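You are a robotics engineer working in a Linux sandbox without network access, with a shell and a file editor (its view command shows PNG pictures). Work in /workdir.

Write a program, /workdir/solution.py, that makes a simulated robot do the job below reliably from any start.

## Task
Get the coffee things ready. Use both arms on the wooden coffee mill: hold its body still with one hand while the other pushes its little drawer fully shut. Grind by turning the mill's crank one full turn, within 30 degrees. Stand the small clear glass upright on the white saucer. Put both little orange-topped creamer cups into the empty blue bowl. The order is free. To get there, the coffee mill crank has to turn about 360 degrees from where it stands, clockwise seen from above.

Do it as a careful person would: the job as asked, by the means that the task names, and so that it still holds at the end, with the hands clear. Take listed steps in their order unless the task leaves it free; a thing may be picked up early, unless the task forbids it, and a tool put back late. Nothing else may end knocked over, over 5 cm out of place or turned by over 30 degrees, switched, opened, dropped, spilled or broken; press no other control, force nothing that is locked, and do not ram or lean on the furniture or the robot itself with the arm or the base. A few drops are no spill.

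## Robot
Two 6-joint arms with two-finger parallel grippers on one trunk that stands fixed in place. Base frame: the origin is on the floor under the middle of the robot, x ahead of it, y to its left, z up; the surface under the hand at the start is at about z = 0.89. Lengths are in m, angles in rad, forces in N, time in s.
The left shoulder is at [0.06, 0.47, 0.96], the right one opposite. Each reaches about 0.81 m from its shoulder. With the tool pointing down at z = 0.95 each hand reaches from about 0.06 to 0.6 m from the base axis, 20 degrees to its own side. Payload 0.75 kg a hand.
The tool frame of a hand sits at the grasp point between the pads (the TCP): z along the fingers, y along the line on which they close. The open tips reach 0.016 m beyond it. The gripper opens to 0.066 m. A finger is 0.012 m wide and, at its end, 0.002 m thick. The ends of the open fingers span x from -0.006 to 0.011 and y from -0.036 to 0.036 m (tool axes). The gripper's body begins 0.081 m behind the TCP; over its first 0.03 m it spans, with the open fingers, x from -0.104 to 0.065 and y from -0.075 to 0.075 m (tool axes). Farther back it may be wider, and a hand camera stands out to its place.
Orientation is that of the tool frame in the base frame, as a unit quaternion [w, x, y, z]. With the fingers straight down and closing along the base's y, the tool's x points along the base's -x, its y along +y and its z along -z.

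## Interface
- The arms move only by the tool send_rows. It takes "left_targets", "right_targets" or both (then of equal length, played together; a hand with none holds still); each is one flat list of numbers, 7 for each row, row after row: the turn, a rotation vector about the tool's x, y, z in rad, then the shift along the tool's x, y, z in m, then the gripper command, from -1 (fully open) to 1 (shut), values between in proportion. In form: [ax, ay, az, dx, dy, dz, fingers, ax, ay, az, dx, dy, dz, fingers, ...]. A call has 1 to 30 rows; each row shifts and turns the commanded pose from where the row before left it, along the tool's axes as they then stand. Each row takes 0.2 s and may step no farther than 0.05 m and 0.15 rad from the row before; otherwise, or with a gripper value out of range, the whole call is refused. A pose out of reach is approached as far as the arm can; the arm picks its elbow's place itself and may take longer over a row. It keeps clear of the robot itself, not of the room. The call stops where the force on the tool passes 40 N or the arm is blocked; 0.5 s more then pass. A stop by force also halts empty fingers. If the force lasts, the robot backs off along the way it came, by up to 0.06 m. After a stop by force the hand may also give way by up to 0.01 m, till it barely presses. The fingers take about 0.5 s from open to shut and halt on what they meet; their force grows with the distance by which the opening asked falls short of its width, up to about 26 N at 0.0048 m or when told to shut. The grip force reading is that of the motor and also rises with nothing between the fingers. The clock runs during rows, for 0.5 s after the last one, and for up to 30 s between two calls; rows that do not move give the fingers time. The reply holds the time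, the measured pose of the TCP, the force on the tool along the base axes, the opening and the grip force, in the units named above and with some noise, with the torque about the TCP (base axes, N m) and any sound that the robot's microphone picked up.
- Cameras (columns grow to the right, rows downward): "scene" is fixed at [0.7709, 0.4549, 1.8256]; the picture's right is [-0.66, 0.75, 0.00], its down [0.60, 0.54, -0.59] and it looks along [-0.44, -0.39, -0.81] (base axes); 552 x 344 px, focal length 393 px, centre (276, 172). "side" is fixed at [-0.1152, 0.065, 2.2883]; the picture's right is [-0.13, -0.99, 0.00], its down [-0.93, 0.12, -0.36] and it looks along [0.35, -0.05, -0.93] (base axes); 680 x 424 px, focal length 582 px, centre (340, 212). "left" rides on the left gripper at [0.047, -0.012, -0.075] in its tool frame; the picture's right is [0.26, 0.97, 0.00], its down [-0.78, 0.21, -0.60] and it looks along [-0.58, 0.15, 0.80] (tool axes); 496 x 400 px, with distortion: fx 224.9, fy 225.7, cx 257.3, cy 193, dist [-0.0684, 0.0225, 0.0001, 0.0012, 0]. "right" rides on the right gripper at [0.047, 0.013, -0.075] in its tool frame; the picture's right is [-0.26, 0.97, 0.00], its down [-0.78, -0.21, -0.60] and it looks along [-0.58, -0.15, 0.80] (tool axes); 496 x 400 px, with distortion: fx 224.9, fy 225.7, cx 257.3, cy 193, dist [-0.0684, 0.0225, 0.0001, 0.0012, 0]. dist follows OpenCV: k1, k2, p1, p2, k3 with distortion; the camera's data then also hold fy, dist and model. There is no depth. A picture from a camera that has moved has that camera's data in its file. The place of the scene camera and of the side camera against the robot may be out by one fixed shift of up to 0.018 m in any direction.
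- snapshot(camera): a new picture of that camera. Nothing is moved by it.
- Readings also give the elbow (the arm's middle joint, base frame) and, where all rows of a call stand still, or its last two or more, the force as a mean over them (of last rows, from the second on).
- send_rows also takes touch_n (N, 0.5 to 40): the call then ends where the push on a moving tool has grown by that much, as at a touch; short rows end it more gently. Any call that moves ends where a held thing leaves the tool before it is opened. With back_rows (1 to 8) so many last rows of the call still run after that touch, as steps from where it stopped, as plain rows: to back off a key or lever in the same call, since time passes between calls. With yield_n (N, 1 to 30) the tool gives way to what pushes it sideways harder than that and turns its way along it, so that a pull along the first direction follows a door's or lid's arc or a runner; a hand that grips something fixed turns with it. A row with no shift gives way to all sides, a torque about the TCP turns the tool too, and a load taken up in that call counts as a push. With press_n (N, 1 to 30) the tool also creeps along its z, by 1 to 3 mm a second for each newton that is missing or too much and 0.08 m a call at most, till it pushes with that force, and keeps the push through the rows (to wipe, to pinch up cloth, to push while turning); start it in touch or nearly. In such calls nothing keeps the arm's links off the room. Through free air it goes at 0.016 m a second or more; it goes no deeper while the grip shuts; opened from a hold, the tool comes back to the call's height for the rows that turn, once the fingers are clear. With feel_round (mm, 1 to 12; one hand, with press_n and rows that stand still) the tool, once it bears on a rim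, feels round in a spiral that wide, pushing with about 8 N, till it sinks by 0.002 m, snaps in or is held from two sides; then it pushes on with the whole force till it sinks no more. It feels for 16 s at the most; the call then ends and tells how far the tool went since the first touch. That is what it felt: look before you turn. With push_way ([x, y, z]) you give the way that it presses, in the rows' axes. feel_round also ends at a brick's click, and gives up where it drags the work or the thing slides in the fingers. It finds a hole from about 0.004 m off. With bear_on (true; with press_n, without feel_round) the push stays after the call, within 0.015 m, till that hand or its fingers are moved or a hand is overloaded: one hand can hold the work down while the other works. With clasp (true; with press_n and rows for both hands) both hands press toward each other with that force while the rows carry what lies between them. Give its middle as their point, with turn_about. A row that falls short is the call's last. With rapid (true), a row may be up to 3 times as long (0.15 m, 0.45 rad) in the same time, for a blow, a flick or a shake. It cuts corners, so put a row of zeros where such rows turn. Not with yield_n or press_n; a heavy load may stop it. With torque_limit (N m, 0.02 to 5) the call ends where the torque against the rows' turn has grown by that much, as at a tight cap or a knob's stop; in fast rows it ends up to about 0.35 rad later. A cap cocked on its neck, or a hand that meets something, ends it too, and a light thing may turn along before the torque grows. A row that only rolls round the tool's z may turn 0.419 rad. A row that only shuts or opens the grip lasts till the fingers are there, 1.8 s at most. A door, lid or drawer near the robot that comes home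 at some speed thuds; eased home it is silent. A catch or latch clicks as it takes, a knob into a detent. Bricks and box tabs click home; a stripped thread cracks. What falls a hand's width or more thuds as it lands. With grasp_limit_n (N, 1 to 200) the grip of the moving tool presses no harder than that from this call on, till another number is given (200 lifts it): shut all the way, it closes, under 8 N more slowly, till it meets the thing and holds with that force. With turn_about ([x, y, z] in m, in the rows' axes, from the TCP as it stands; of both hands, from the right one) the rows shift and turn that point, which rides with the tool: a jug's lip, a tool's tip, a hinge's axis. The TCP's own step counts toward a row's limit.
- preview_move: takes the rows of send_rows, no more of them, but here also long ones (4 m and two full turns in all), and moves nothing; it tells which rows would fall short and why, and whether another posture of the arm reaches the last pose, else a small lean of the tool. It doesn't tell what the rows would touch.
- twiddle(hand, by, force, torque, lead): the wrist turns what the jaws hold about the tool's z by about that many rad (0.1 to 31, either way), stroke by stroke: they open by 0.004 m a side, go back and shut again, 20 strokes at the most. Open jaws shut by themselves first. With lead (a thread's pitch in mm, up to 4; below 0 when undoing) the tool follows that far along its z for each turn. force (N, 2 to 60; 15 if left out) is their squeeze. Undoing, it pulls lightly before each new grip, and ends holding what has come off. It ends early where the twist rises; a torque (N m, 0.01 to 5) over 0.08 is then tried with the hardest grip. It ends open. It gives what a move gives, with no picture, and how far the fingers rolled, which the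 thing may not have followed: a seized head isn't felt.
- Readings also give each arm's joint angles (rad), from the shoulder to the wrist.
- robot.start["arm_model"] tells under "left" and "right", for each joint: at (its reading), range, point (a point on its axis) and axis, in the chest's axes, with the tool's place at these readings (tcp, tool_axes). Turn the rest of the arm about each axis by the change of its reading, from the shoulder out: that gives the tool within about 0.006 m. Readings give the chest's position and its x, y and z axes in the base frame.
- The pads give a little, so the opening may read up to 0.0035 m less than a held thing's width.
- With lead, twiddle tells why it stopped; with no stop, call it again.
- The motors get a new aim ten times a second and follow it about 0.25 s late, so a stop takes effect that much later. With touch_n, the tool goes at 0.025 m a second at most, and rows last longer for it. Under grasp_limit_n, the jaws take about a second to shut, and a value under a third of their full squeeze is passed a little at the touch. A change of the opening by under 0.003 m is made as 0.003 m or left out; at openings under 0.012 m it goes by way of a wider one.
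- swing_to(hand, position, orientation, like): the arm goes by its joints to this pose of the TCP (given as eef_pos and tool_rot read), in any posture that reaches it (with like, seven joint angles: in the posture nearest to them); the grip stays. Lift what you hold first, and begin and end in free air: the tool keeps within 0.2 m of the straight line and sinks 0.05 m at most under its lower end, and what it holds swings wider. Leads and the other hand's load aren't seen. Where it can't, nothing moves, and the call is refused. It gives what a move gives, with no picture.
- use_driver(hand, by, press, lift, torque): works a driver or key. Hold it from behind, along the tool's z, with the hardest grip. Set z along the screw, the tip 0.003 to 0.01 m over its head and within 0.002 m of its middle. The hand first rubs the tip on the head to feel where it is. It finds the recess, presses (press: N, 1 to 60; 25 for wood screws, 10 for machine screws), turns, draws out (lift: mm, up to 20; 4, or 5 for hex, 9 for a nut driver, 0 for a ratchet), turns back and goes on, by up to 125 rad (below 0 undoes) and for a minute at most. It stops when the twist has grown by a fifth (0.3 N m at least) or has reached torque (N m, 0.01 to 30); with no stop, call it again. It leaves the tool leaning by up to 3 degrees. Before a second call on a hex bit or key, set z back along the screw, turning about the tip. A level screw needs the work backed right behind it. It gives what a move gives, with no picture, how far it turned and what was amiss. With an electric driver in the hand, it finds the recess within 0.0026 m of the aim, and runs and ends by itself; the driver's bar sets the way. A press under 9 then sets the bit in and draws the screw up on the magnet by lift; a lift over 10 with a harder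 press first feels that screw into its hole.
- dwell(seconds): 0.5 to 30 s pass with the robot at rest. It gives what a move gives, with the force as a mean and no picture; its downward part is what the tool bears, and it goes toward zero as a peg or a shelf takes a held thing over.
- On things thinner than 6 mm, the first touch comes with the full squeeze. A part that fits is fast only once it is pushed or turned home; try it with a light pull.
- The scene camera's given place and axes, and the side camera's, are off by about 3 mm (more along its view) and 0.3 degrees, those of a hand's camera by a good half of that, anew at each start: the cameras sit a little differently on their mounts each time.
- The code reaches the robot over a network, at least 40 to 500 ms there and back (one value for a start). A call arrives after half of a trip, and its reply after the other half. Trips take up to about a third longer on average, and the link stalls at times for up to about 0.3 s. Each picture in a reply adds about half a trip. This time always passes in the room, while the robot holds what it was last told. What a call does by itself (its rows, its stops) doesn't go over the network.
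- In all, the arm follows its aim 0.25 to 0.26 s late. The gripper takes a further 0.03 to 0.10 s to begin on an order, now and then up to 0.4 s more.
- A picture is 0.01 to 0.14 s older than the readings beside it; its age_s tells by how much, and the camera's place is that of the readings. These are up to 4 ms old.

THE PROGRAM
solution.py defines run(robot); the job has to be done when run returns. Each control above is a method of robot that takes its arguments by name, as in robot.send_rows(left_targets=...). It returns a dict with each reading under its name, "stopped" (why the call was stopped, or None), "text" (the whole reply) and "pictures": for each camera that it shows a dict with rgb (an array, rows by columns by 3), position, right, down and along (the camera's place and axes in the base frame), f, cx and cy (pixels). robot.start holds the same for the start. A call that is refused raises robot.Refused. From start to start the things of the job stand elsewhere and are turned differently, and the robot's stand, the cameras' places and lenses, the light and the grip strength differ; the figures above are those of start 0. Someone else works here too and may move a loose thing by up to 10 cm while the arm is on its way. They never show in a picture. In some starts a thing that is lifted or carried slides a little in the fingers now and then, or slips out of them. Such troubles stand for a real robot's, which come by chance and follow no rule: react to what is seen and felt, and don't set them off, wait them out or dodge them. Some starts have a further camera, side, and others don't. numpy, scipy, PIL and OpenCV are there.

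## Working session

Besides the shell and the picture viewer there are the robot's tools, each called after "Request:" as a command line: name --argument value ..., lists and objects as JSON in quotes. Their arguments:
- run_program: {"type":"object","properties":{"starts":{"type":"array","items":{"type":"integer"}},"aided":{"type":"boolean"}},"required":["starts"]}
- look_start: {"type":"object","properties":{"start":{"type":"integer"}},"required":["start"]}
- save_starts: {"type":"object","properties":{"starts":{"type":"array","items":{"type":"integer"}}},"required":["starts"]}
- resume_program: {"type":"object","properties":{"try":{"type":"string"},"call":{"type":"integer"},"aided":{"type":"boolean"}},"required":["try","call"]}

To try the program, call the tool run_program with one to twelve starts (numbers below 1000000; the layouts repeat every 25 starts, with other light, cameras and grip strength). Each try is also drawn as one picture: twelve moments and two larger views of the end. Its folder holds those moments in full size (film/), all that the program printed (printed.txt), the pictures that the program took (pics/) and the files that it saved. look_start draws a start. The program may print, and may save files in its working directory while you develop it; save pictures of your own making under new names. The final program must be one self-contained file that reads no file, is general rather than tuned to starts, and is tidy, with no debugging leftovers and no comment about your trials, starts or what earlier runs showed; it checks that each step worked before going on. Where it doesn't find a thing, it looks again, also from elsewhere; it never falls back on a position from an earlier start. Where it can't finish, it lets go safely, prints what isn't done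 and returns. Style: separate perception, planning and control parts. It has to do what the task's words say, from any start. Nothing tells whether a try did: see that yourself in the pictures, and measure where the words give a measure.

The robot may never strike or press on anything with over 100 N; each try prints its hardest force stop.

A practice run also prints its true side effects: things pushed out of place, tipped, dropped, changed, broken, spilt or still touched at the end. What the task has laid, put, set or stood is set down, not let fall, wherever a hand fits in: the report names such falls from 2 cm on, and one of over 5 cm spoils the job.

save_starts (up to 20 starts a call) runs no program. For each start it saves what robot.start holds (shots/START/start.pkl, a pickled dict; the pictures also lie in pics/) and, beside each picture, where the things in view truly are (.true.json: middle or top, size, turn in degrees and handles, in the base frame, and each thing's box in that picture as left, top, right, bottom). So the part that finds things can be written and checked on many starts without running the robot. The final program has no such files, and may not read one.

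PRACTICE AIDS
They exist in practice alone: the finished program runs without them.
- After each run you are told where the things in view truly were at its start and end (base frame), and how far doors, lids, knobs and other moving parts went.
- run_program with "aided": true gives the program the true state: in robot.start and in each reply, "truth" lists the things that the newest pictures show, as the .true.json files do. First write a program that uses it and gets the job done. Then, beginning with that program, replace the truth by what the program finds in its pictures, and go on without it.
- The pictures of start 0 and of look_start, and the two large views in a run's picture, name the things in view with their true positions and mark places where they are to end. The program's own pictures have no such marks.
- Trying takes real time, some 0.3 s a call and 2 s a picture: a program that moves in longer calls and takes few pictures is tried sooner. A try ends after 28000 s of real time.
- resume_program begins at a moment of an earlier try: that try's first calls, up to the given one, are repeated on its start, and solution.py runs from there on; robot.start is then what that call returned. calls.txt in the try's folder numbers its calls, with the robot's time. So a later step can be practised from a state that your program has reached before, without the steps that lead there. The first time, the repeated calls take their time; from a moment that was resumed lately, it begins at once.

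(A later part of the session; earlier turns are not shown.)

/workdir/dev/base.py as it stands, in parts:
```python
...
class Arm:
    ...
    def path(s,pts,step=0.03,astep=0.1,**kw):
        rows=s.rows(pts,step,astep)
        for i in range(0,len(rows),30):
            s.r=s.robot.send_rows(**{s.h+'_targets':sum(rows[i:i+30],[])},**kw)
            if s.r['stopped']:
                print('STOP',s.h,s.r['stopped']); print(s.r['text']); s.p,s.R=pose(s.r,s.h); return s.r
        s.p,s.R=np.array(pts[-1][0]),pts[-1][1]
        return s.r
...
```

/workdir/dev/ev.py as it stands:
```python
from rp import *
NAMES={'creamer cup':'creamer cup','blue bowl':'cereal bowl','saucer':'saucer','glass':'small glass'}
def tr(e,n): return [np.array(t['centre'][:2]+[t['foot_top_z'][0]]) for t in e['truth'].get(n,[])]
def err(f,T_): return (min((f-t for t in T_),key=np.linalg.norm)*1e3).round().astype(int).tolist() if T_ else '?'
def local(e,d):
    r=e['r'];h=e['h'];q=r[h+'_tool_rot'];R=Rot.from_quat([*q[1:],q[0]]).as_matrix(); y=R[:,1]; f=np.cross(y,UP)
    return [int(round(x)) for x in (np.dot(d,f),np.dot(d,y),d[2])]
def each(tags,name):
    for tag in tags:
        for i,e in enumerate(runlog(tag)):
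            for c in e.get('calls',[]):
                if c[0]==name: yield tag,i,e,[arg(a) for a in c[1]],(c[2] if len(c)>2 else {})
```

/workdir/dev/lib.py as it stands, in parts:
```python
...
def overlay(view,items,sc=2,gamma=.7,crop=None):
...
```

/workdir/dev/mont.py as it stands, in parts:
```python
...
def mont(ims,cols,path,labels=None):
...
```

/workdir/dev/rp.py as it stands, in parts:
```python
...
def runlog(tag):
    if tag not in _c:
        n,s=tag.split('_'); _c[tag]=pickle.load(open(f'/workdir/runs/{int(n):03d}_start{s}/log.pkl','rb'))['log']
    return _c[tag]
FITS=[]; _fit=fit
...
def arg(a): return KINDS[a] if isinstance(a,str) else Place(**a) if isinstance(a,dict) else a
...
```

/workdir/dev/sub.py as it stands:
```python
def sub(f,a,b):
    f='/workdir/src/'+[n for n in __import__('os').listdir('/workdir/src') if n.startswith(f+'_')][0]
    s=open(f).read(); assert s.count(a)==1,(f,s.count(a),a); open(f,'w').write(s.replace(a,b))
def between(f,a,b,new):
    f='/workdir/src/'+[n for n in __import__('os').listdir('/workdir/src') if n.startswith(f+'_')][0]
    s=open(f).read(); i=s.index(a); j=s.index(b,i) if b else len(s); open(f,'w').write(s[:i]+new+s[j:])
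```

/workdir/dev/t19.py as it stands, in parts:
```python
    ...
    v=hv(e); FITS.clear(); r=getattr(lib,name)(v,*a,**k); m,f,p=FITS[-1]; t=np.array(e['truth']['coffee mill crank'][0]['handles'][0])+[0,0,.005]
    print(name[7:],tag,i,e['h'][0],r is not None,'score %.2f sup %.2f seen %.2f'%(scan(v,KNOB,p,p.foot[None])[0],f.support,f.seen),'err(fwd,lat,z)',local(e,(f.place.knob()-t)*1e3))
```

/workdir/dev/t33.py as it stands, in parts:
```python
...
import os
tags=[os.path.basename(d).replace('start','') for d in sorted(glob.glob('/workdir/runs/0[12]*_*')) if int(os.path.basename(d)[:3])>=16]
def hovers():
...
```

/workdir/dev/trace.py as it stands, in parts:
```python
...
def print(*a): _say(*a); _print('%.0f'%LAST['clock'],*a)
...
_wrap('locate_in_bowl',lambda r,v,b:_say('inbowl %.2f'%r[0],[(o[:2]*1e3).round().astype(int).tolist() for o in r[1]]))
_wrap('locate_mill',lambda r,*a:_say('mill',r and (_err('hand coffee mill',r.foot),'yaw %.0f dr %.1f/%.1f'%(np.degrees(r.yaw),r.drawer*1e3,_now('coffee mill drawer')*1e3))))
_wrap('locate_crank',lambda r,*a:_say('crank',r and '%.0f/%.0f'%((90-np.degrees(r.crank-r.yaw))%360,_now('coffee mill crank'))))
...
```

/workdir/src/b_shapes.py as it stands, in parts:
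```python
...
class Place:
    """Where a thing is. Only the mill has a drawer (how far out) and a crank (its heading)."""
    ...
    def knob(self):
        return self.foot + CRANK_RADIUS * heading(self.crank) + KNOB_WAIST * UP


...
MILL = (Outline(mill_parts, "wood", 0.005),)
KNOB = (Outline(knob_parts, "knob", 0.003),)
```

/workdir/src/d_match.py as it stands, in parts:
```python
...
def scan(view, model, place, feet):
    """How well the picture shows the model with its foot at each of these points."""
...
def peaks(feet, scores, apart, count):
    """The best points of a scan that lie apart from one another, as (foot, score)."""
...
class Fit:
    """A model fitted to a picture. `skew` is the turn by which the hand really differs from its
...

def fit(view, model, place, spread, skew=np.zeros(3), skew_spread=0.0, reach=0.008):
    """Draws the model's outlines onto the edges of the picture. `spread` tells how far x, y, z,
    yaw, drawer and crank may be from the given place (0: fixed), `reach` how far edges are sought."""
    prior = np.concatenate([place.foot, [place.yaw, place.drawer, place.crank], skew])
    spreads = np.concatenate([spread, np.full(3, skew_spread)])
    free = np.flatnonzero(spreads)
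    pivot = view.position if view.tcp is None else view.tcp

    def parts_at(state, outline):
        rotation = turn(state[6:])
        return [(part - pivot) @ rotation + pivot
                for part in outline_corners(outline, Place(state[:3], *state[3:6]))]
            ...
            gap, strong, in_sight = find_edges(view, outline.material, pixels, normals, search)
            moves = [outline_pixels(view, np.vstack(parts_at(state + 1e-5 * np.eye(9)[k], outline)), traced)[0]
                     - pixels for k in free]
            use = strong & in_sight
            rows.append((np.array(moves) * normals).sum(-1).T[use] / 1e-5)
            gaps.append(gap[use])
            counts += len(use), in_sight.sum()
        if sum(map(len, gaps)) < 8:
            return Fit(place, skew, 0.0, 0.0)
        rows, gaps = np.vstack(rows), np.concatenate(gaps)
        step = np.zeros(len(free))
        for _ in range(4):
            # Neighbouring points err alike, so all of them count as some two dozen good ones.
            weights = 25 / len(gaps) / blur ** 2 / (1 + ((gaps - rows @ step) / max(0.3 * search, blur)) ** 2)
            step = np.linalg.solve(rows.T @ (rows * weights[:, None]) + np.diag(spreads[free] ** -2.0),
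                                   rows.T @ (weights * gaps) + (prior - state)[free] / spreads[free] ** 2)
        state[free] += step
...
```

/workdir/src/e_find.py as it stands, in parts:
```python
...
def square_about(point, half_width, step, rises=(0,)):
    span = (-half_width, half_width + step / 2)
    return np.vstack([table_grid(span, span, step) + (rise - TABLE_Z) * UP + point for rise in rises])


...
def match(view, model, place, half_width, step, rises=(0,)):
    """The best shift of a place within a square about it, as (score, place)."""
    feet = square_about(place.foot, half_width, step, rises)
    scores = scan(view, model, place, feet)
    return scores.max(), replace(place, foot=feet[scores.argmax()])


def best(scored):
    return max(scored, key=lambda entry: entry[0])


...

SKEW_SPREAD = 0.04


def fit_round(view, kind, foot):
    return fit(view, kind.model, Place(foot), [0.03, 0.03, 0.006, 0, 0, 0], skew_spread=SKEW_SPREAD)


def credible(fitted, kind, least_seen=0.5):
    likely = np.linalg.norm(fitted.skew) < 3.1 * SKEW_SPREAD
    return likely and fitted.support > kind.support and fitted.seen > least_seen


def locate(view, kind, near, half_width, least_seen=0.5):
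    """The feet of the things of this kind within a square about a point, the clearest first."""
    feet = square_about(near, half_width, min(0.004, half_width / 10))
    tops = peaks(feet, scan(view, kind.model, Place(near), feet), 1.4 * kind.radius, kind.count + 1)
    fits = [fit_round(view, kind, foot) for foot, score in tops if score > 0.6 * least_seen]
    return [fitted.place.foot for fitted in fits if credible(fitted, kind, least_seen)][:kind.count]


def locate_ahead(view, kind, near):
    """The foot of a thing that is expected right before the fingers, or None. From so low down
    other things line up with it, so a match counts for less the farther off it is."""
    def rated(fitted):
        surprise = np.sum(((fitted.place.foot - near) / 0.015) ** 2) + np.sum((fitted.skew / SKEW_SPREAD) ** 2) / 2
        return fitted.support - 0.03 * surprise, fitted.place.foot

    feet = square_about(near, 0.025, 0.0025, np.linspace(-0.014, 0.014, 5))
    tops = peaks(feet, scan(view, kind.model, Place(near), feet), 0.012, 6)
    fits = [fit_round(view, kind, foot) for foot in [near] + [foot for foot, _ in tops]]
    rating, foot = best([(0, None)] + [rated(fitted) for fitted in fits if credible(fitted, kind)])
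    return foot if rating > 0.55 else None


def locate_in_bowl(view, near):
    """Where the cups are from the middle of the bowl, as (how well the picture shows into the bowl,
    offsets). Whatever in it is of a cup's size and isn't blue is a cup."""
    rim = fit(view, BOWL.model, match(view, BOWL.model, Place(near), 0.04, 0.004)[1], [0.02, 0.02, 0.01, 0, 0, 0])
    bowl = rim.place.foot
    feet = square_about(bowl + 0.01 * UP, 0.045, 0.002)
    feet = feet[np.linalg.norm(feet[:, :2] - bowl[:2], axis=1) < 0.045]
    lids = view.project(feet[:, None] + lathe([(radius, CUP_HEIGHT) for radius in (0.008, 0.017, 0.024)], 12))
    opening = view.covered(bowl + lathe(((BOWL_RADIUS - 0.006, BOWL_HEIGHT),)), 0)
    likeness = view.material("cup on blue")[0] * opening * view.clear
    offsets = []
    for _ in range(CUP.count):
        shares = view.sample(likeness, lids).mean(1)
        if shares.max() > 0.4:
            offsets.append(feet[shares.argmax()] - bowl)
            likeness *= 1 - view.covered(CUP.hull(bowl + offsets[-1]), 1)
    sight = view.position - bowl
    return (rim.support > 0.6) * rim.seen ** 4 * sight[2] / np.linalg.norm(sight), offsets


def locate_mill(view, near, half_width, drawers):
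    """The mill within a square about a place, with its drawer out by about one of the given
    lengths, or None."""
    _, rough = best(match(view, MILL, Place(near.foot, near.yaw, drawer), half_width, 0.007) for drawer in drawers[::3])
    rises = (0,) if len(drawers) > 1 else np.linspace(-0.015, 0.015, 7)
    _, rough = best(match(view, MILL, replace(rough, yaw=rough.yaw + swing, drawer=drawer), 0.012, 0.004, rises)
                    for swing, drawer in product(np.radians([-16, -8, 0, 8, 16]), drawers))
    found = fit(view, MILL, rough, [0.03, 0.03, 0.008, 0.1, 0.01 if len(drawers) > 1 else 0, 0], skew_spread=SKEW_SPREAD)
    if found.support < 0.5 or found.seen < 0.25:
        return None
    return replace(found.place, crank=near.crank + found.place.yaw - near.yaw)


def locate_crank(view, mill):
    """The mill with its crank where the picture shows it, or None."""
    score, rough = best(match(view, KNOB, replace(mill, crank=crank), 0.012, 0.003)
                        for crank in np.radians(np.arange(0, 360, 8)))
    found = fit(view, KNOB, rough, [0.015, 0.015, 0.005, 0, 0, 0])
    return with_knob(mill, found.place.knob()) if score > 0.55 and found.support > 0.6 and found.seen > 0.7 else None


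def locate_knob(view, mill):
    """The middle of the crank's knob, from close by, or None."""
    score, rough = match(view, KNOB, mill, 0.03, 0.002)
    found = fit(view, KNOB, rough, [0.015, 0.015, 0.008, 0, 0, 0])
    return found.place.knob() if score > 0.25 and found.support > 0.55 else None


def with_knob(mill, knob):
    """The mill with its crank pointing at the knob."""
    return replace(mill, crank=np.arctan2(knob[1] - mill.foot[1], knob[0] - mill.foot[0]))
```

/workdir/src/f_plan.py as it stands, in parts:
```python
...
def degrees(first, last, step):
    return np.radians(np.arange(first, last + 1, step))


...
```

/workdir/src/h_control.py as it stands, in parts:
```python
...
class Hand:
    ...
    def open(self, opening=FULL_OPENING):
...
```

View /workdir/dev/m.png

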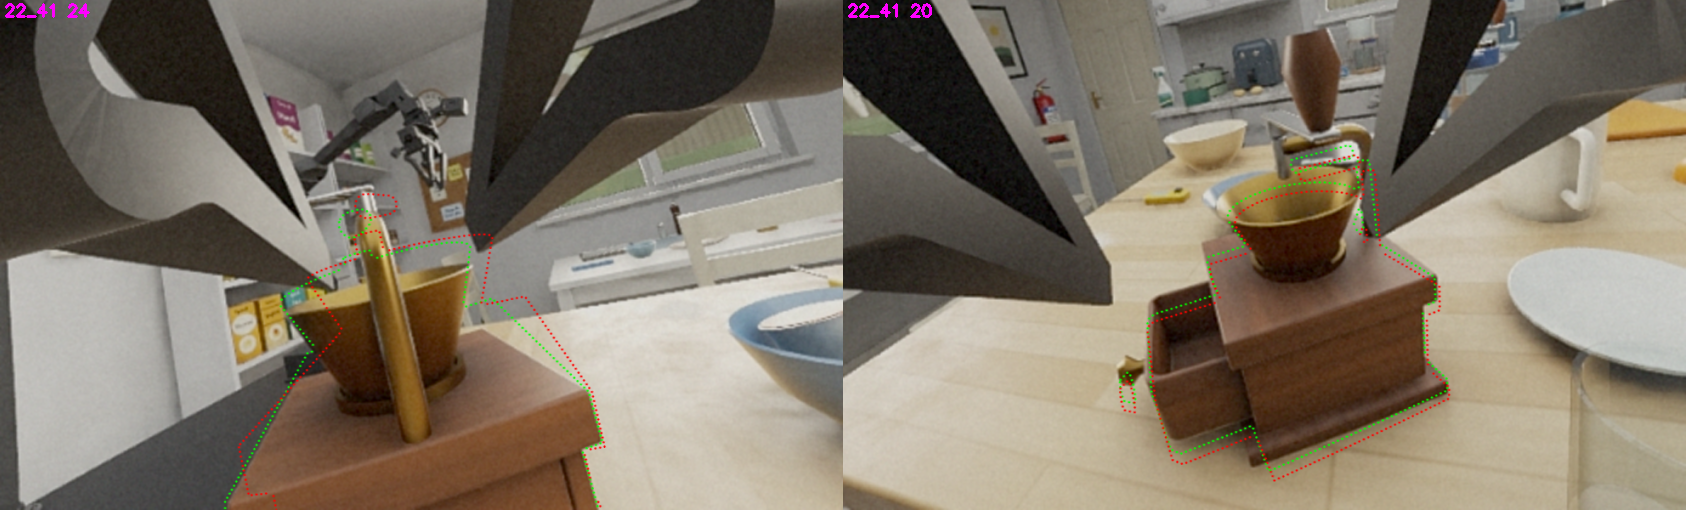

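```bash
cd /workdir/dev; cp ../src/e_find.py /tmp/e_old.py; python - <<'E'
from sub import *
between('e','SKEW_SPREAD = 0.04','def locate_in_bowl','''SKEW_SPREAD = 0.04
ROUND_SPREAD = (0.03, 0.03, 0.006, 0, 0, 0)


def credible(fitted, least_support, least_seen):
    likely = np.linalg.norm(fitted.skew) < 3.1 * SKEW_SPREAD
    return likely and fitted.support > least_support and fitted.seen > least_seen


def locate(view, kind, near, half_width, least_seen=0.5):
    """The feet of the things of this kind within a square about a point, the clearest first."""
    feet = square_about(near, half_width, min(0.004, half_width / 10))
    tops = peaks(feet, scan(view, kind.model, Place(near), feet), 1.4 * kind.radius, kind.count + 1)
    fits = [fit(view, kind.model, Place(foot), ROUND_SPREAD, SKEW_SPREAD) for foot, score in tops if score > 0.6 * least_seen]
    return [fitted.place.foot for fitted in fits if credible(fitted, kind.support, least_seen)][:kind.count]


def fit_about(view, model, expected, spread, skew_spread, least_support, least_seen):
    """The place of a thing that is expected within two or three centimetres, or None. Other
    things may line up with it, so a fit counts for less the farther off it ends."""
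    def rated(fitted):
        surprise = np.sum(((fitted.place.foot - expected.foot) / 0.02) ** 2) + np.sum((fitted.skew / SKEW_SPREAD) ** 2) / 2
        return fitted.support - 0.03 * surprise, fitted.place

    feet = square_about(expected.foot, 0.027, 0.003, np.linspace(-0.021, 0.021, 7))
    starts = [expected.foot] + [foot for foot, _ in peaks(feet, scan(view, model, expected, feet), 0.012, 6)]
    fits = [fit(view, model, replace(expected, foot=foot), spread, skew_spread) for foot in starts]
    rating, place = best([(0, None)] + [rated(fitted) for fitted in fits if credible(fitted, least_support, least_seen)])
    return place if rating > least_support - 0.1 else None


def locate_ahead(view, kind, near):
    """The foot of a thing that is expected right before the fingers, or None."""
    found = fit_about(view, kind.model, Place(near), ROUND_SPREAD, SKEW_SPREAD, kind.support, 0.5)
    return found and found.foot


''')
between('e','def locate_mill(','def locate_crank','''def locate_mill(view, near):
    """The mill within 0.12 m of a place, with its drawer as far out as the picture shows, or None."""
    drawers = np.arange(0, 0.081, 0.01)
    _, rough = best(match(view, MILL, replace(near, drawer=drawer), 0.12, 0.007) for drawer in drawers[::3])
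    _, rough = best(match(view, MILL, replace(rough, yaw=near.yaw + swing, drawer=drawer), 0.012, 0.004)
                    for swing, drawer in product(np.radians([-16, -8, 0, 8, 16]), drawers))
    found = fit_about(view, MILL, rough, (0.03, 0.03, 0.008, 0.1, 0.01, 0), SKEW_SPREAD, 0.5, 0.25)
    return found and replace(found, crank=near.crank + found.yaw - near.yaw)


def locate_mill_ahead(view, mill):
    """The mill that is expected right before the fingers, or None."""
    return fit_about(view, MILL, mill, (0.03, 0.03, 0.008, 0.05, 0, 0), SKEW_SPREAD, 0.5, 0.25)


''')
between('e','def locate_knob(','def with_knob','''def locate_knob(view, mill):
    """The middle of the crank's knob, from close by, or None."""
    found = fit_about(view, KNOB, mill, (0.015, 0.015, 0.015, 0, 0, 0), 0, 0.55, 0.5)
    return found and found.knob()


''')
sub('d','def fit(view, model, place, spread, skew=np.zeros(3), skew_spread=0.0, reach=0.008):','def fit(view, model, place, spread, skew_spread=0.0, reach=0.008):')
sub('d','[place.yaw, place.drawer, place.crank], skew])','[place.yaw, place.drawer, place.crank], np.zeros(3)])')
sub('d','return Fit(place, skew, 0.0, 0.0)','return Fit(place, np.zeros(3), 0.0, 0.0)')
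E
cat > t34.py <<'E'
# mill and knob: new multi-start against the logged calls
from ev import *
import os,lib
tags=[os.path.basename(d).replace('start','') for d in sorted(glob.glob('/workdir/runs/0[12]*_*')) if int(os.path.basename(d)[:3])>=16]
tags=tags[int(sys.argv[2])::2]
old={k:getattr(lib,k) for k in dir(lib) if not k.startswith('__')}; exec(open('/tmp/e_old.py').read(),old)
def chosen(r,key):
    c=[f for m,f,p in FITS if r is not None and np.allclose(key(f.place),r)]
    return c[0] if c else None
dg=lambda a:round(float(np.degrees(a)),1)
out=[]
if sys.argv[1]=='mill':
  for tag,i,e,a,k in each(tags,'locate_mill'):
    v=hv(e); near=a[0]; Tt=tr(e,'hand coffee mill'); close=len(a)>1 and a[1]<.05
    FITS.clear(); o=old['locate_mill'](v,*a) if len(a)>1 else None; fo=FITS[-1][1] if FITS else None
    FITS.clear(); t0=time.time(); r=locate_mill_ahead(v,near) if close else locate_mill(v,near); dt=time.time()-t0; f=chosen(r and r.foot,lambda p:p.foot)
    tdr=e['truth']['coffee mill drawer'][0]['now']
    out.append((close,fo.support,f.support if f else 0,dt))
    if not f or not o or f.support<.65 or np.linalg.norm(r.foot-o.foot)>.005 or (not close and abs(r.drawer-tdr)>.0025):
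        print(tag,i,'close' if close else 'far%d'%len(a[2]),'old %.2f'%fo.support,o and err(o.foot,Tt),'new',f and ('%.2f seen %.2f'%(f.support,f.seen),err(r.foot,Tt),'yaw',dg(r.yaw),'dr %.1f/%.1f'%(r.drawer*1e3,tdr*1e3),'sk',dg(np.linalg.norm(f.skew))))
  A=np.array(out)
  for c in (0,1): print(c,np.percentile(A[A[:,0]==c,1:],[0,5,25,50],axis=0).T,(A[:,0]==c).sum())
else:
  for tag,i,e,a,k in each(tags,'locate_knob'):
    v=hv(e); FITS.clear(); o=old['locate_knob'](v,*a); fo=FITS[-1][1]
    FITS.clear(); t0=time.time(); r=locate_knob(v,*a); dt=time.time()-t0; f=chosen(r,lambda p:p.knob())
    out.append((fo.support,f.support if f else 0,dt))
    if not f or o is None or f.support<.7 or np.linalg.norm(r-o)>.005:
        print(tag,i,'old %.2f'%fo.support,local(e,(fo.place.knob()-a[0].knob())*1e3),'new',f and ('%.2f'%f.support,local(e,(r-a[0].knob())*1e3)))
  print(np.percentile(out,[0,5,25,50],axis=0).T,len(out))
E
export OMP_NUM_THREADS=1 OPENBLAS_NUM_THREADS=1; (python t34.py knob 0 > o0.txt 2>&1 &  python t34.py knob 1 > o1.txt 2>&1; wait); cat o0.txt o1.txt
```

```text
016_6 38 old 0.82 [7, 7, -4] new ('0.95', [-2, 6, 2])
017_11 56 old 0.61 [6, -2, 7] new ('0.79', [15, -2, 12])
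017_11 67 old 0.51 [-25, 2, -1] new ('0.89', [-2, -1, -9])
018_11 87 old 0.65 [2, -5, -2] new ('0.84', [-5, -4, 4])
018_11 98 old 0.66 [-1, -1, -6] new ('0.77', [9, -2, -7])
018_11 102 old 0.65 [7, -8, -12] new ('0.69', [7, -8, -12])
018_2 31 old 0.64 [6, -2, 4] new ('0.80', [2, -1, 8])
022_14 41 old 0.52 [-33, -3, -1] new ('0.93', [1, 0, -19])
022_14 45 old 0.53 [-41, 0, 1] new ('0.93', [-8, 4, -18])
022_14 49 old 0.48 [-41, 2, -1] new ('0.92', [-11, 6, -18])
022_14 53 old 0.46 [-42, 3, 0] new ('0.93', [-11, 7, -18])
022_21 34 old 0.71 [-4, 1, -3] new ('0.74', [-10, 1, 0])
022_21 36 old 0.80 [-13, -22, 8] new ('0.83', [-6, -24, 6])
022_21 39 old 0.61 [-23, -4, 5] new ('0.81', [-6, -5, -8])
022_41 55 old 0.71 [-7, 7, -12] new ('0.67', [-7, 7, -12])
[[0.4583 0.6434 0.8    0.8759]
 [0.6716 0.7722 0.8433 0.9118]
 [0.0569 0.0587 0.061  0.0628]] 176
017_23 32 old 0.70 [-3, -7, -4] new ('0.73', [1, -8, -7])
018_10 39 old 0.63 [9, -3, -6] new ('0.78', [-4, -2, 5])
018_13 26 old 0.67 [16, -1, -5] new ('0.80', [-2, 0, 7])
018_13 29 old 0.67 [1, 9, -10] new ('0.74', [-5, 10, -3])
018_13 31 old 0.78 [-8, 3, -5] new ('0.70', [0, 3, -12])
018_23 98 old 0.75 [26, -24, -6] new ('0.82', [21, -22, -3])
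022_15 35 old 0.58 [13, -11, 11] new ('1.00', [-4, -11, 17])
[[0.5833 0.6966 0.7931 0.8676]
 [0.7018 0.7538 0.8354 0.8986]
 [0.0558 0.057  0.0605 0.0626]] 169
```

```bash
cd /workdir/dev; export OMP_NUM_THREADS=1 OPENBLAS_NUM_THREADS=1; (python t34.py mill 0 > o0.txt 2>&1 &  python t34.py mill 1 > o1.txt 2>&1; wait); cat o0.txt o1.txt | cut -c1-150
```

```text
016_0 17 close old 0.64 [8, 1, 2] new ('0.65 seen 0.73', [2, 5, 5], 'yaw', 121.1, 'dr 59.3/60.0', 'sk', 1.4)
016_0 19 far1 old 0.97 [1, -3, 2] new ('0.87 seen 0.95', [1, -3, 2], 'yaw', 120.2, 'dr 20.0/0.0', 'sk', 1.9)
016_0 29 far1 old 0.98 [-2, 2, 5] new ('0.99 seen 0.83', [-2, 2, 5], 'yaw', 120.4, 'dr 20.0/0.0', 'sk', 2.0)
016_0 36 far1 old 0.91 [-2, 1, 5] new ('0.90 seen 0.80', [1, 3, 8], 'yaw', 120.6, 'dr 20.0/0.0', 'sk', 1.1)
017_11 32 close old 0.49 None new None
017_11 37 close old 0.56 None new None
017_11 42 close old 0.00 None new None
017_11 47 close old 0.77 None new None
017_11 54 far1 old 0.91 None new None
017_3 20 far1 old 0.93 [-5, -10, 4] new ('0.88 seen 1.00', [-6, -10, 4], 'yaw', 118.0, 'dr 10.0/0.0', 'sk', 3.0)
017_3 32 far1 old 0.92 [6, 5, 2] new ('0.93 seen 0.87', [6, 5, 2], 'yaw', 118.1, 'dr 10.0/0.0', 'sk', 1.7)
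018_1 18 close old 0.59 [-15, 11, 0] new ('0.79 seen 0.76', [3, -11, 1], 'yaw', 120.4, 'dr 58.4/60.0', 'sk', 1.6)
018_11 91 far1 old 0.91 [5, -1, 5] new ('0.92 seen 0.95', [5, -2, 5], 'yaw', 123.8, 'dr 8.9/0.0', 'sk', 2.3)
018_11 96 far1 old 0.86 [0, 5, 3] new ('0.93 seen 0.82', [-3, 3, 1], 'yaw', 123.9, 'dr 8.3/0.0', 'sk', 2.1)
018_2 18 close old 0.76 [-17, -15, -5] new ('0.80 seen 0.65', [-9, -13, -2], 'yaw', 118.7, 'dr 59.0/60.0', 'sk', 2.6)
018_2 20 far1 old 0.76 [1, 1, -4] new ('0.81 seen 0.73', [2, 1, -3], 'yaw', 121.7, 'dr 10.0/0.0', 'sk', 3.1)
018_5 14 far9 old 0.57 [-13, -21, -2] new ('0.57 seen 0.65', [-13, -21, -2], 'yaw', 116.4, 'dr 49.5/60.0', 'sk', 2.1)
018_5 17 close old 0.45 None new ('0.74 seen 0.60', [0, -4, 9], 'yaw', 121.5, 'dr 49.5/60.0', 'sk', 2.4)
018_5 18 far9 old 0.87 [11, -14, -8] new ('0.88 seen 0.73', [10, -14, -8], 'yaw', 120.5, 'dr 57.1/60.0', 'sk', 3.9)
018_5 22 close old 0.68 [6, -7, -6] new ('0.66 seen 0.70', [11, -4, -6], 'yaw', 119.0, 'dr 57.4/60.0', 'sk', 2.1)
018_5 24 far1 old 0.89 [-1, -5, -7] new ('0.88 seen 0.78', [0, -6, -7], 'yaw', 118.5, 'dr 20.0/0.0', 'sk', 2.5)
022_14 31 close old 0.88 [15, 12, 5] new ('0.90 seen 0.66', [20, 15, 5], 'yaw', 123.2, 'dr 58.4/60.0', 'sk', 3.0)
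022_14 33 far1 old 0.95 [1, -2, 4] new ('0.84 seen 0.71', [2, 0, 4], 'yaw', 120.9, 'dr 50.0/0.0', 'sk', 4.2)
022_14 42 far1 old 0.80 [-1, -5, -11] new ('0.92 seen 0.76', [-1, -1, -11], 'yaw', 121.7, 'dr 10.0/0.0', 'sk', 4.1)
022_14 44 far1 old 0.94 [0, -1, 4] new ('0.78 seen 0.76', [0, -1, 4], 'yaw', 119.9, 'dr 37.4/0.0', 'sk', 4.2)
022_14 46 far1 old 0.90 [-1, 0, -10] new ('0.90 seen 0.74', [-1, 0, -10], 'yaw', 121.7, 'dr 10.0/0.0', 'sk', 4.2)
022_14 48 far1 old 0.93 [0, -1, 4] new ('0.70 seen 0.89', [1, -1, 4], 'yaw', 120.0, 'dr 34.1/0.0', 'sk', 4.1)
022_14 52 far1 old 0.94 [1, -2, 4] new ('0.87 seen 0.95', [0, -1, 3], 'yaw', 120.0, 'dr 15.5/0.0', 'sk', 4.0)
022_14 64 far1 old 0.90 [-2, 4, -10] new ('0.92 seen 0.73', [-4, 2, -10], 'yaw', 123.5, 'dr 10.0/0.0', 'sk', 4.4)
022_18 24 close old 0.66 [-15, -9, -6] new ('0.69 seen 0.72', [-9, -6, -6], 'yaw', 117.5, 'dr 59.0/60.0', 'sk', 3.9)
022_18 26 far1 old 0.87 [1, 0, -1] new ('0.87 seen 0.74', [1, 0, -1], 'yaw', 119.0, 'dr 10.0/0.0', 'sk', 0.7)
022_21 24 close old 0.75 [-18, -12, -8] new ('0.75 seen 0.71', [-12, -10, -8], 'yaw', 117.5, 'dr 59.4/60.0', 'sk', 3.7)
022_21 35 far1 old 0.91 [-5, 9, 8] new ('0.91 seen 0.83', [-3, 7, 8], 'yaw', 120.2, 'dr 30.0/0.0', 'sk', 3.5)
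022_21 44 far1 old 0.88 [-4, 7, 7] new ('0.86 seen 0.76', [-2, 10, 12], 'yaw', 120.4, 'dr 18.6/0.0', 'sk', 3.0)
022_41 20 far9 old 0.43 None new ('0.83 seen 0.85', [-4, 17, 13], 'yaw', 123.3, 'dr 58.5/60.0', 'sk', 3.6)
022_41 24 close old 0.43 None new ('0.75 seen 0.44', [-8, 3, -14], 'yaw', 121.2, 'dr 59.2/60.0', 'sk', 5.2)
022_41 25 far9 old 0.64 [0, 0, 4] new ('0.91 seen 0.77', [2, 5, 10], 'yaw', 120.9, 'dr 59.3/60.0', 'sk', 3.4)
022_41 28 close old 0.35 None new ('0.78 seen 0.43', [-9, 3, -14], 'yaw', 121.3, 'dr 54.7/60.0', 'sk', 5.4)
022_41 32 close old 0.46 None new ('0.77 seen 0.45', [-9, 3, -14], 'yaw', 121.2, 'dr 59.7/60.0', 'sk', 5.4)
022_41 36 close old 0.47 None new ('0.78 seen 0.44', [-9, 3, -14], 'yaw', 121.3, 'dr 59.7/60.0', 'sk', 5.3)
022_41 40 close old 0.35 None new ('0.77 seen 0.44', [-9, 3, -14], 'yaw', 121.3, 'dr 59.6/60.0', 'sk', 5.2)
022_41 44 close old 0.32 None new ('0.76 seen 0.44', [-9, 3, -14], 'yaw', 121.3, 'dr 59.7/60.0', 'sk', 5.3)
0 [[0.4298 0.7996 0.8589 0.8933]
 [0.     0.8064 0.8644 0.8985]
 [1.3213 1.3971 1.513  1.6009]] 100
1 [[0.     0.3423 0.5381 0.6756]
 [0.     0.     0.6776 0.7484]
 [0.2765 0.2829 0.3348 0.3805]] 36
017_23 25 close old 0.57 [-9, 4, -4] new ('0.57 seen 0.34', [-13, 2, -5], 'yaw', 122.5, 'dr 58.9/60.0', 'sk', 3.4)
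017_23 45 far1 old 0.86 [-6, 15, 0] new ('0.86 seen 0.78', [-4, 12, -1], 'yaw', 123.7, 'dr 10.0/0.0', 'sk', 4.1)
017_7 28 close old 0.78 [9, 14, -15] new ('0.91 seen 0.35', [16, -3, -8], 'yaw', 120.7, 'dr 60.1/60.0', 'sk', 1.8)
017_7 30 far1 old 0.82 [0, 10, 3] new ('0.87 seen 0.80', [-2, 9, 2], 'yaw', 122.0, 'dr 17.2/0.0', 'sk', 3.4)
017_7 44 far1 old 0.88 [0, 10, 4] new ('0.92 seen 0.81', [-1, 9, 2], 'yaw', 121.8, 'dr 10.0/0.0', 'sk', 3.3)
018_10 24 close old 0.64 [1, 7, 0] new ('0.66 seen 0.50', [0, 8, 5], 'yaw', 118.8, 'dr 59.0/60.0', 'sk', 1.3)
018_10 25 close old 0.61 [7, 11, 3] new ('0.79 seen 0.66', [19, -11, -7], 'yaw', 119.4, 'dr 59.0/60.0', 'sk', 3.2)
018_10 26 far9 old 0.82 [3, 4, 2] new ('0.82 seen 0.81', [4, 3, 2], 'yaw', 120.1, 'dr -5.3/0.0', 'sk', 0.8)
018_10 27 far1 old 0.94 [6, -1, -3] new ('0.90 seen 0.71', [7, 1, -3], 'yaw', 124.3, 'dr 30.0/0.0', 'sk', 0.9)
018_10 37 far1 old 0.97 [2, 4, -1] new ('0.97 seen 0.85', [3, 5, -1], 'yaw', 119.8, 'dr 10.0/0.1', 'sk', 1.1)
018_10 44 far1 old 0.91 [3, 3, -1] new ('0.92 seen 0.82', [3, 3, -1], 'yaw', 119.6, 'dr 10.0/0.1', 'sk', 1.0)
018_13 19 far9 old 0.77 [2, -13, -3] new ('0.82 seen 0.69', [1, -13, -3], 'yaw', 116.7, 'dr -7.3/0.0', 'sk', 4.1)
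018_13 20 far1 old 0.90 [3, -10, -1] new ('0.89 seen 0.81', [1, -9, -2], 'yaw', 117.5, 'dr 16.7/0.0', 'sk', 4.4)
018_13 36 far1 old 0.91 [3, -10, -1] new ('0.91 seen 0.77', [3, -11, -1], 'yaw', 116.0, 'dr 10.0/0.0', 'sk', 4.1)
018_23 81 close old 0.79 [28, 6, -6] new ('0.79 seen 0.60', [24, 10, -6], 'yaw', 121.1, 'dr 58.8/60.0', 'sk', 3.1)
018_7 92 close old 0.67 [-6, -6, -9] new ('0.65 seen 0.78', [1, -2, -10], 'yaw', 120.1, 'dr 59.8/60.0', 'sk', 2.4)
022_15 20 far9 old 0.34 None new None
022_15 21 far9 old 0.52 [34, -6, 5] new ('0.80 seen 1.00', [6, -8, 11], 'yaw', 120.0, 'dr 59.3/60.0', 'sk', 3.1)
022_15 24 close old 0.50 [-1, 19, 2] new ('0.70 seen 0.42', [3, 8, 1], 'yaw', 116.6, 'dr 71.6/60.0', 'sk', 3.7)
022_15 25 close old 0.65 [-12, -19, -7] new ('0.64 seen 0.66', [-12, -19, -7], 'yaw', 117.5, 'dr 71.6/60.0', 'sk', 2.7)
022_15 43 far1 old 0.95 [3, -7, -6] new ('0.87 seen 0.71', [4, -6, -6], 'yaw', 122.0, 'dr 28.6/0.0', 'sk', 3.1)
022_19 24 close old 0.62 [5, 1, -6] new ('0.65 seen 0.67', [3, 2, -5], 'yaw', 121.1, 'dr 59.9/60.0', 'sk', 0.7)
022_19 26 far1 old 0.95 [4, -3, -4] new ('0.92 seen 0.85', [4, -3, -4], 'yaw', 120.8, 'dr 19.2/0.0', 'sk', 0.5)
022_19 43 far1 old 0.87 [2, -2, -7] new ('0.88 seen 0.71', [4, -4, -7], 'yaw', 119.6, 'dr 10.0/0.0', 'sk', 2.3)
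022_24 24 close old 0.87 [-9, -17, -2] new ('0.88 seen 0.59', [-1, -13, -2], 'yaw', 118.4, 'dr 58.8/60.0', 'sk', 4.2)
022_24 26 far1 old 0.96 [-2, -15, -5] new ('0.96 seen 1.00', [-2, -14, -5], 'yaw', 116.6, 'dr 4.9/0.0', 'sk', 3.0)
022_47 38 far1 old 0.90 [5, 0, 1] new ('0.90 seen 0.84', [5, 0, 1], 'yaw', 119.8, 'dr 14.4/0.0', 'sk', 1.8)
022_47 43 far1 old 0.92 [6, 0, 1] new ('0.93 seen 0.71', [6, 0, 1], 'yaw', 119.9, 'dr 10.0/0.0', 'sk', 1.9)
0 [[0.3393 0.7807 0.8495 0.8964]
 [0.     0.8072 0.8604 0.8955]
 [1.3903 1.4553 1.561  1.6318]] 69
1 [[0.5029 0.5737 0.6441 0.7222]
 [0.5698 0.638  0.6616 0.7459]
 [0.3091 0.3133 0.3242 0.3725]] 25
```

```bash
cd /workdir/dev; python - <<'E'
from sub import *
between('e','def locate_mill(','def locate_mill_ahead','''def locate_mill(view, near, drawers):
    """The mill within 0.12 m of a place, with its drawer out by about one of the given lengths, or None."""
    _, rough = best(match(view, MILL, replace(near, drawer=drawer), 0.12, 0.007) for drawer in drawers[::3])
    _, rough = best(match(view, MILL, replace(rough, yaw=near.yaw + swing, drawer=drawer), 0.012, 0.004)
                    for swing, drawer in product(np.radians([-16, -8, 0, 8, 16]), drawers))
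    found = fit_about(view, MILL, rough, (0.03, 0.03, 0.008, 0.1, 0.01 if len(drawers) > 1 else 0, 0), SKEW_SPREAD, 0.5, 0.25)
    return found and replace(found, crank=near.crank + found.yaw - near.yaw)


''')
E
cat > t35.py <<'E'
from ev import *
ims=[];labs=[]
for spec in sys.argv[1:]:
    tag,idx=spec.split(':')
    for i in eval('['+idx+']'):
        e=runlog(tag)[i]; v=hv(e); c=e['calls'][0]; a=[arg(x) for x in c[1]]; FITS.clear()
        r=locate_mill_ahead(v,a[0]) if c[0]=='locate_mill_ahead' or (len(a)>2 and a[1]<.05) else locate_mill(v,a[0],a[-1])
        m,f,p=next((x for x in FITS if r is not None and np.allclose(x[1].place.foot,r.foot)),max(FITS,key=lambda x:x[1].support))
        im=overlay(v,[(m,f.place,f.skew,(0,255,0))],2)[:640]
        ims.append(cv2.resize(im,None,fx=.55,fy=.55,interpolation=cv2.INTER_AREA)[::-1,::-1].copy()); labs.append(f'{tag} {i} {f.support:.2f} {r is not None}')
mont(ims,3,'m.png',labs)
E
python t35.py 16_0:17 22_18:24 22_19:24 18_7:92 18_10:24,25 17_23:25 22_15:20 18_5:14
```

```text
(no output)
```

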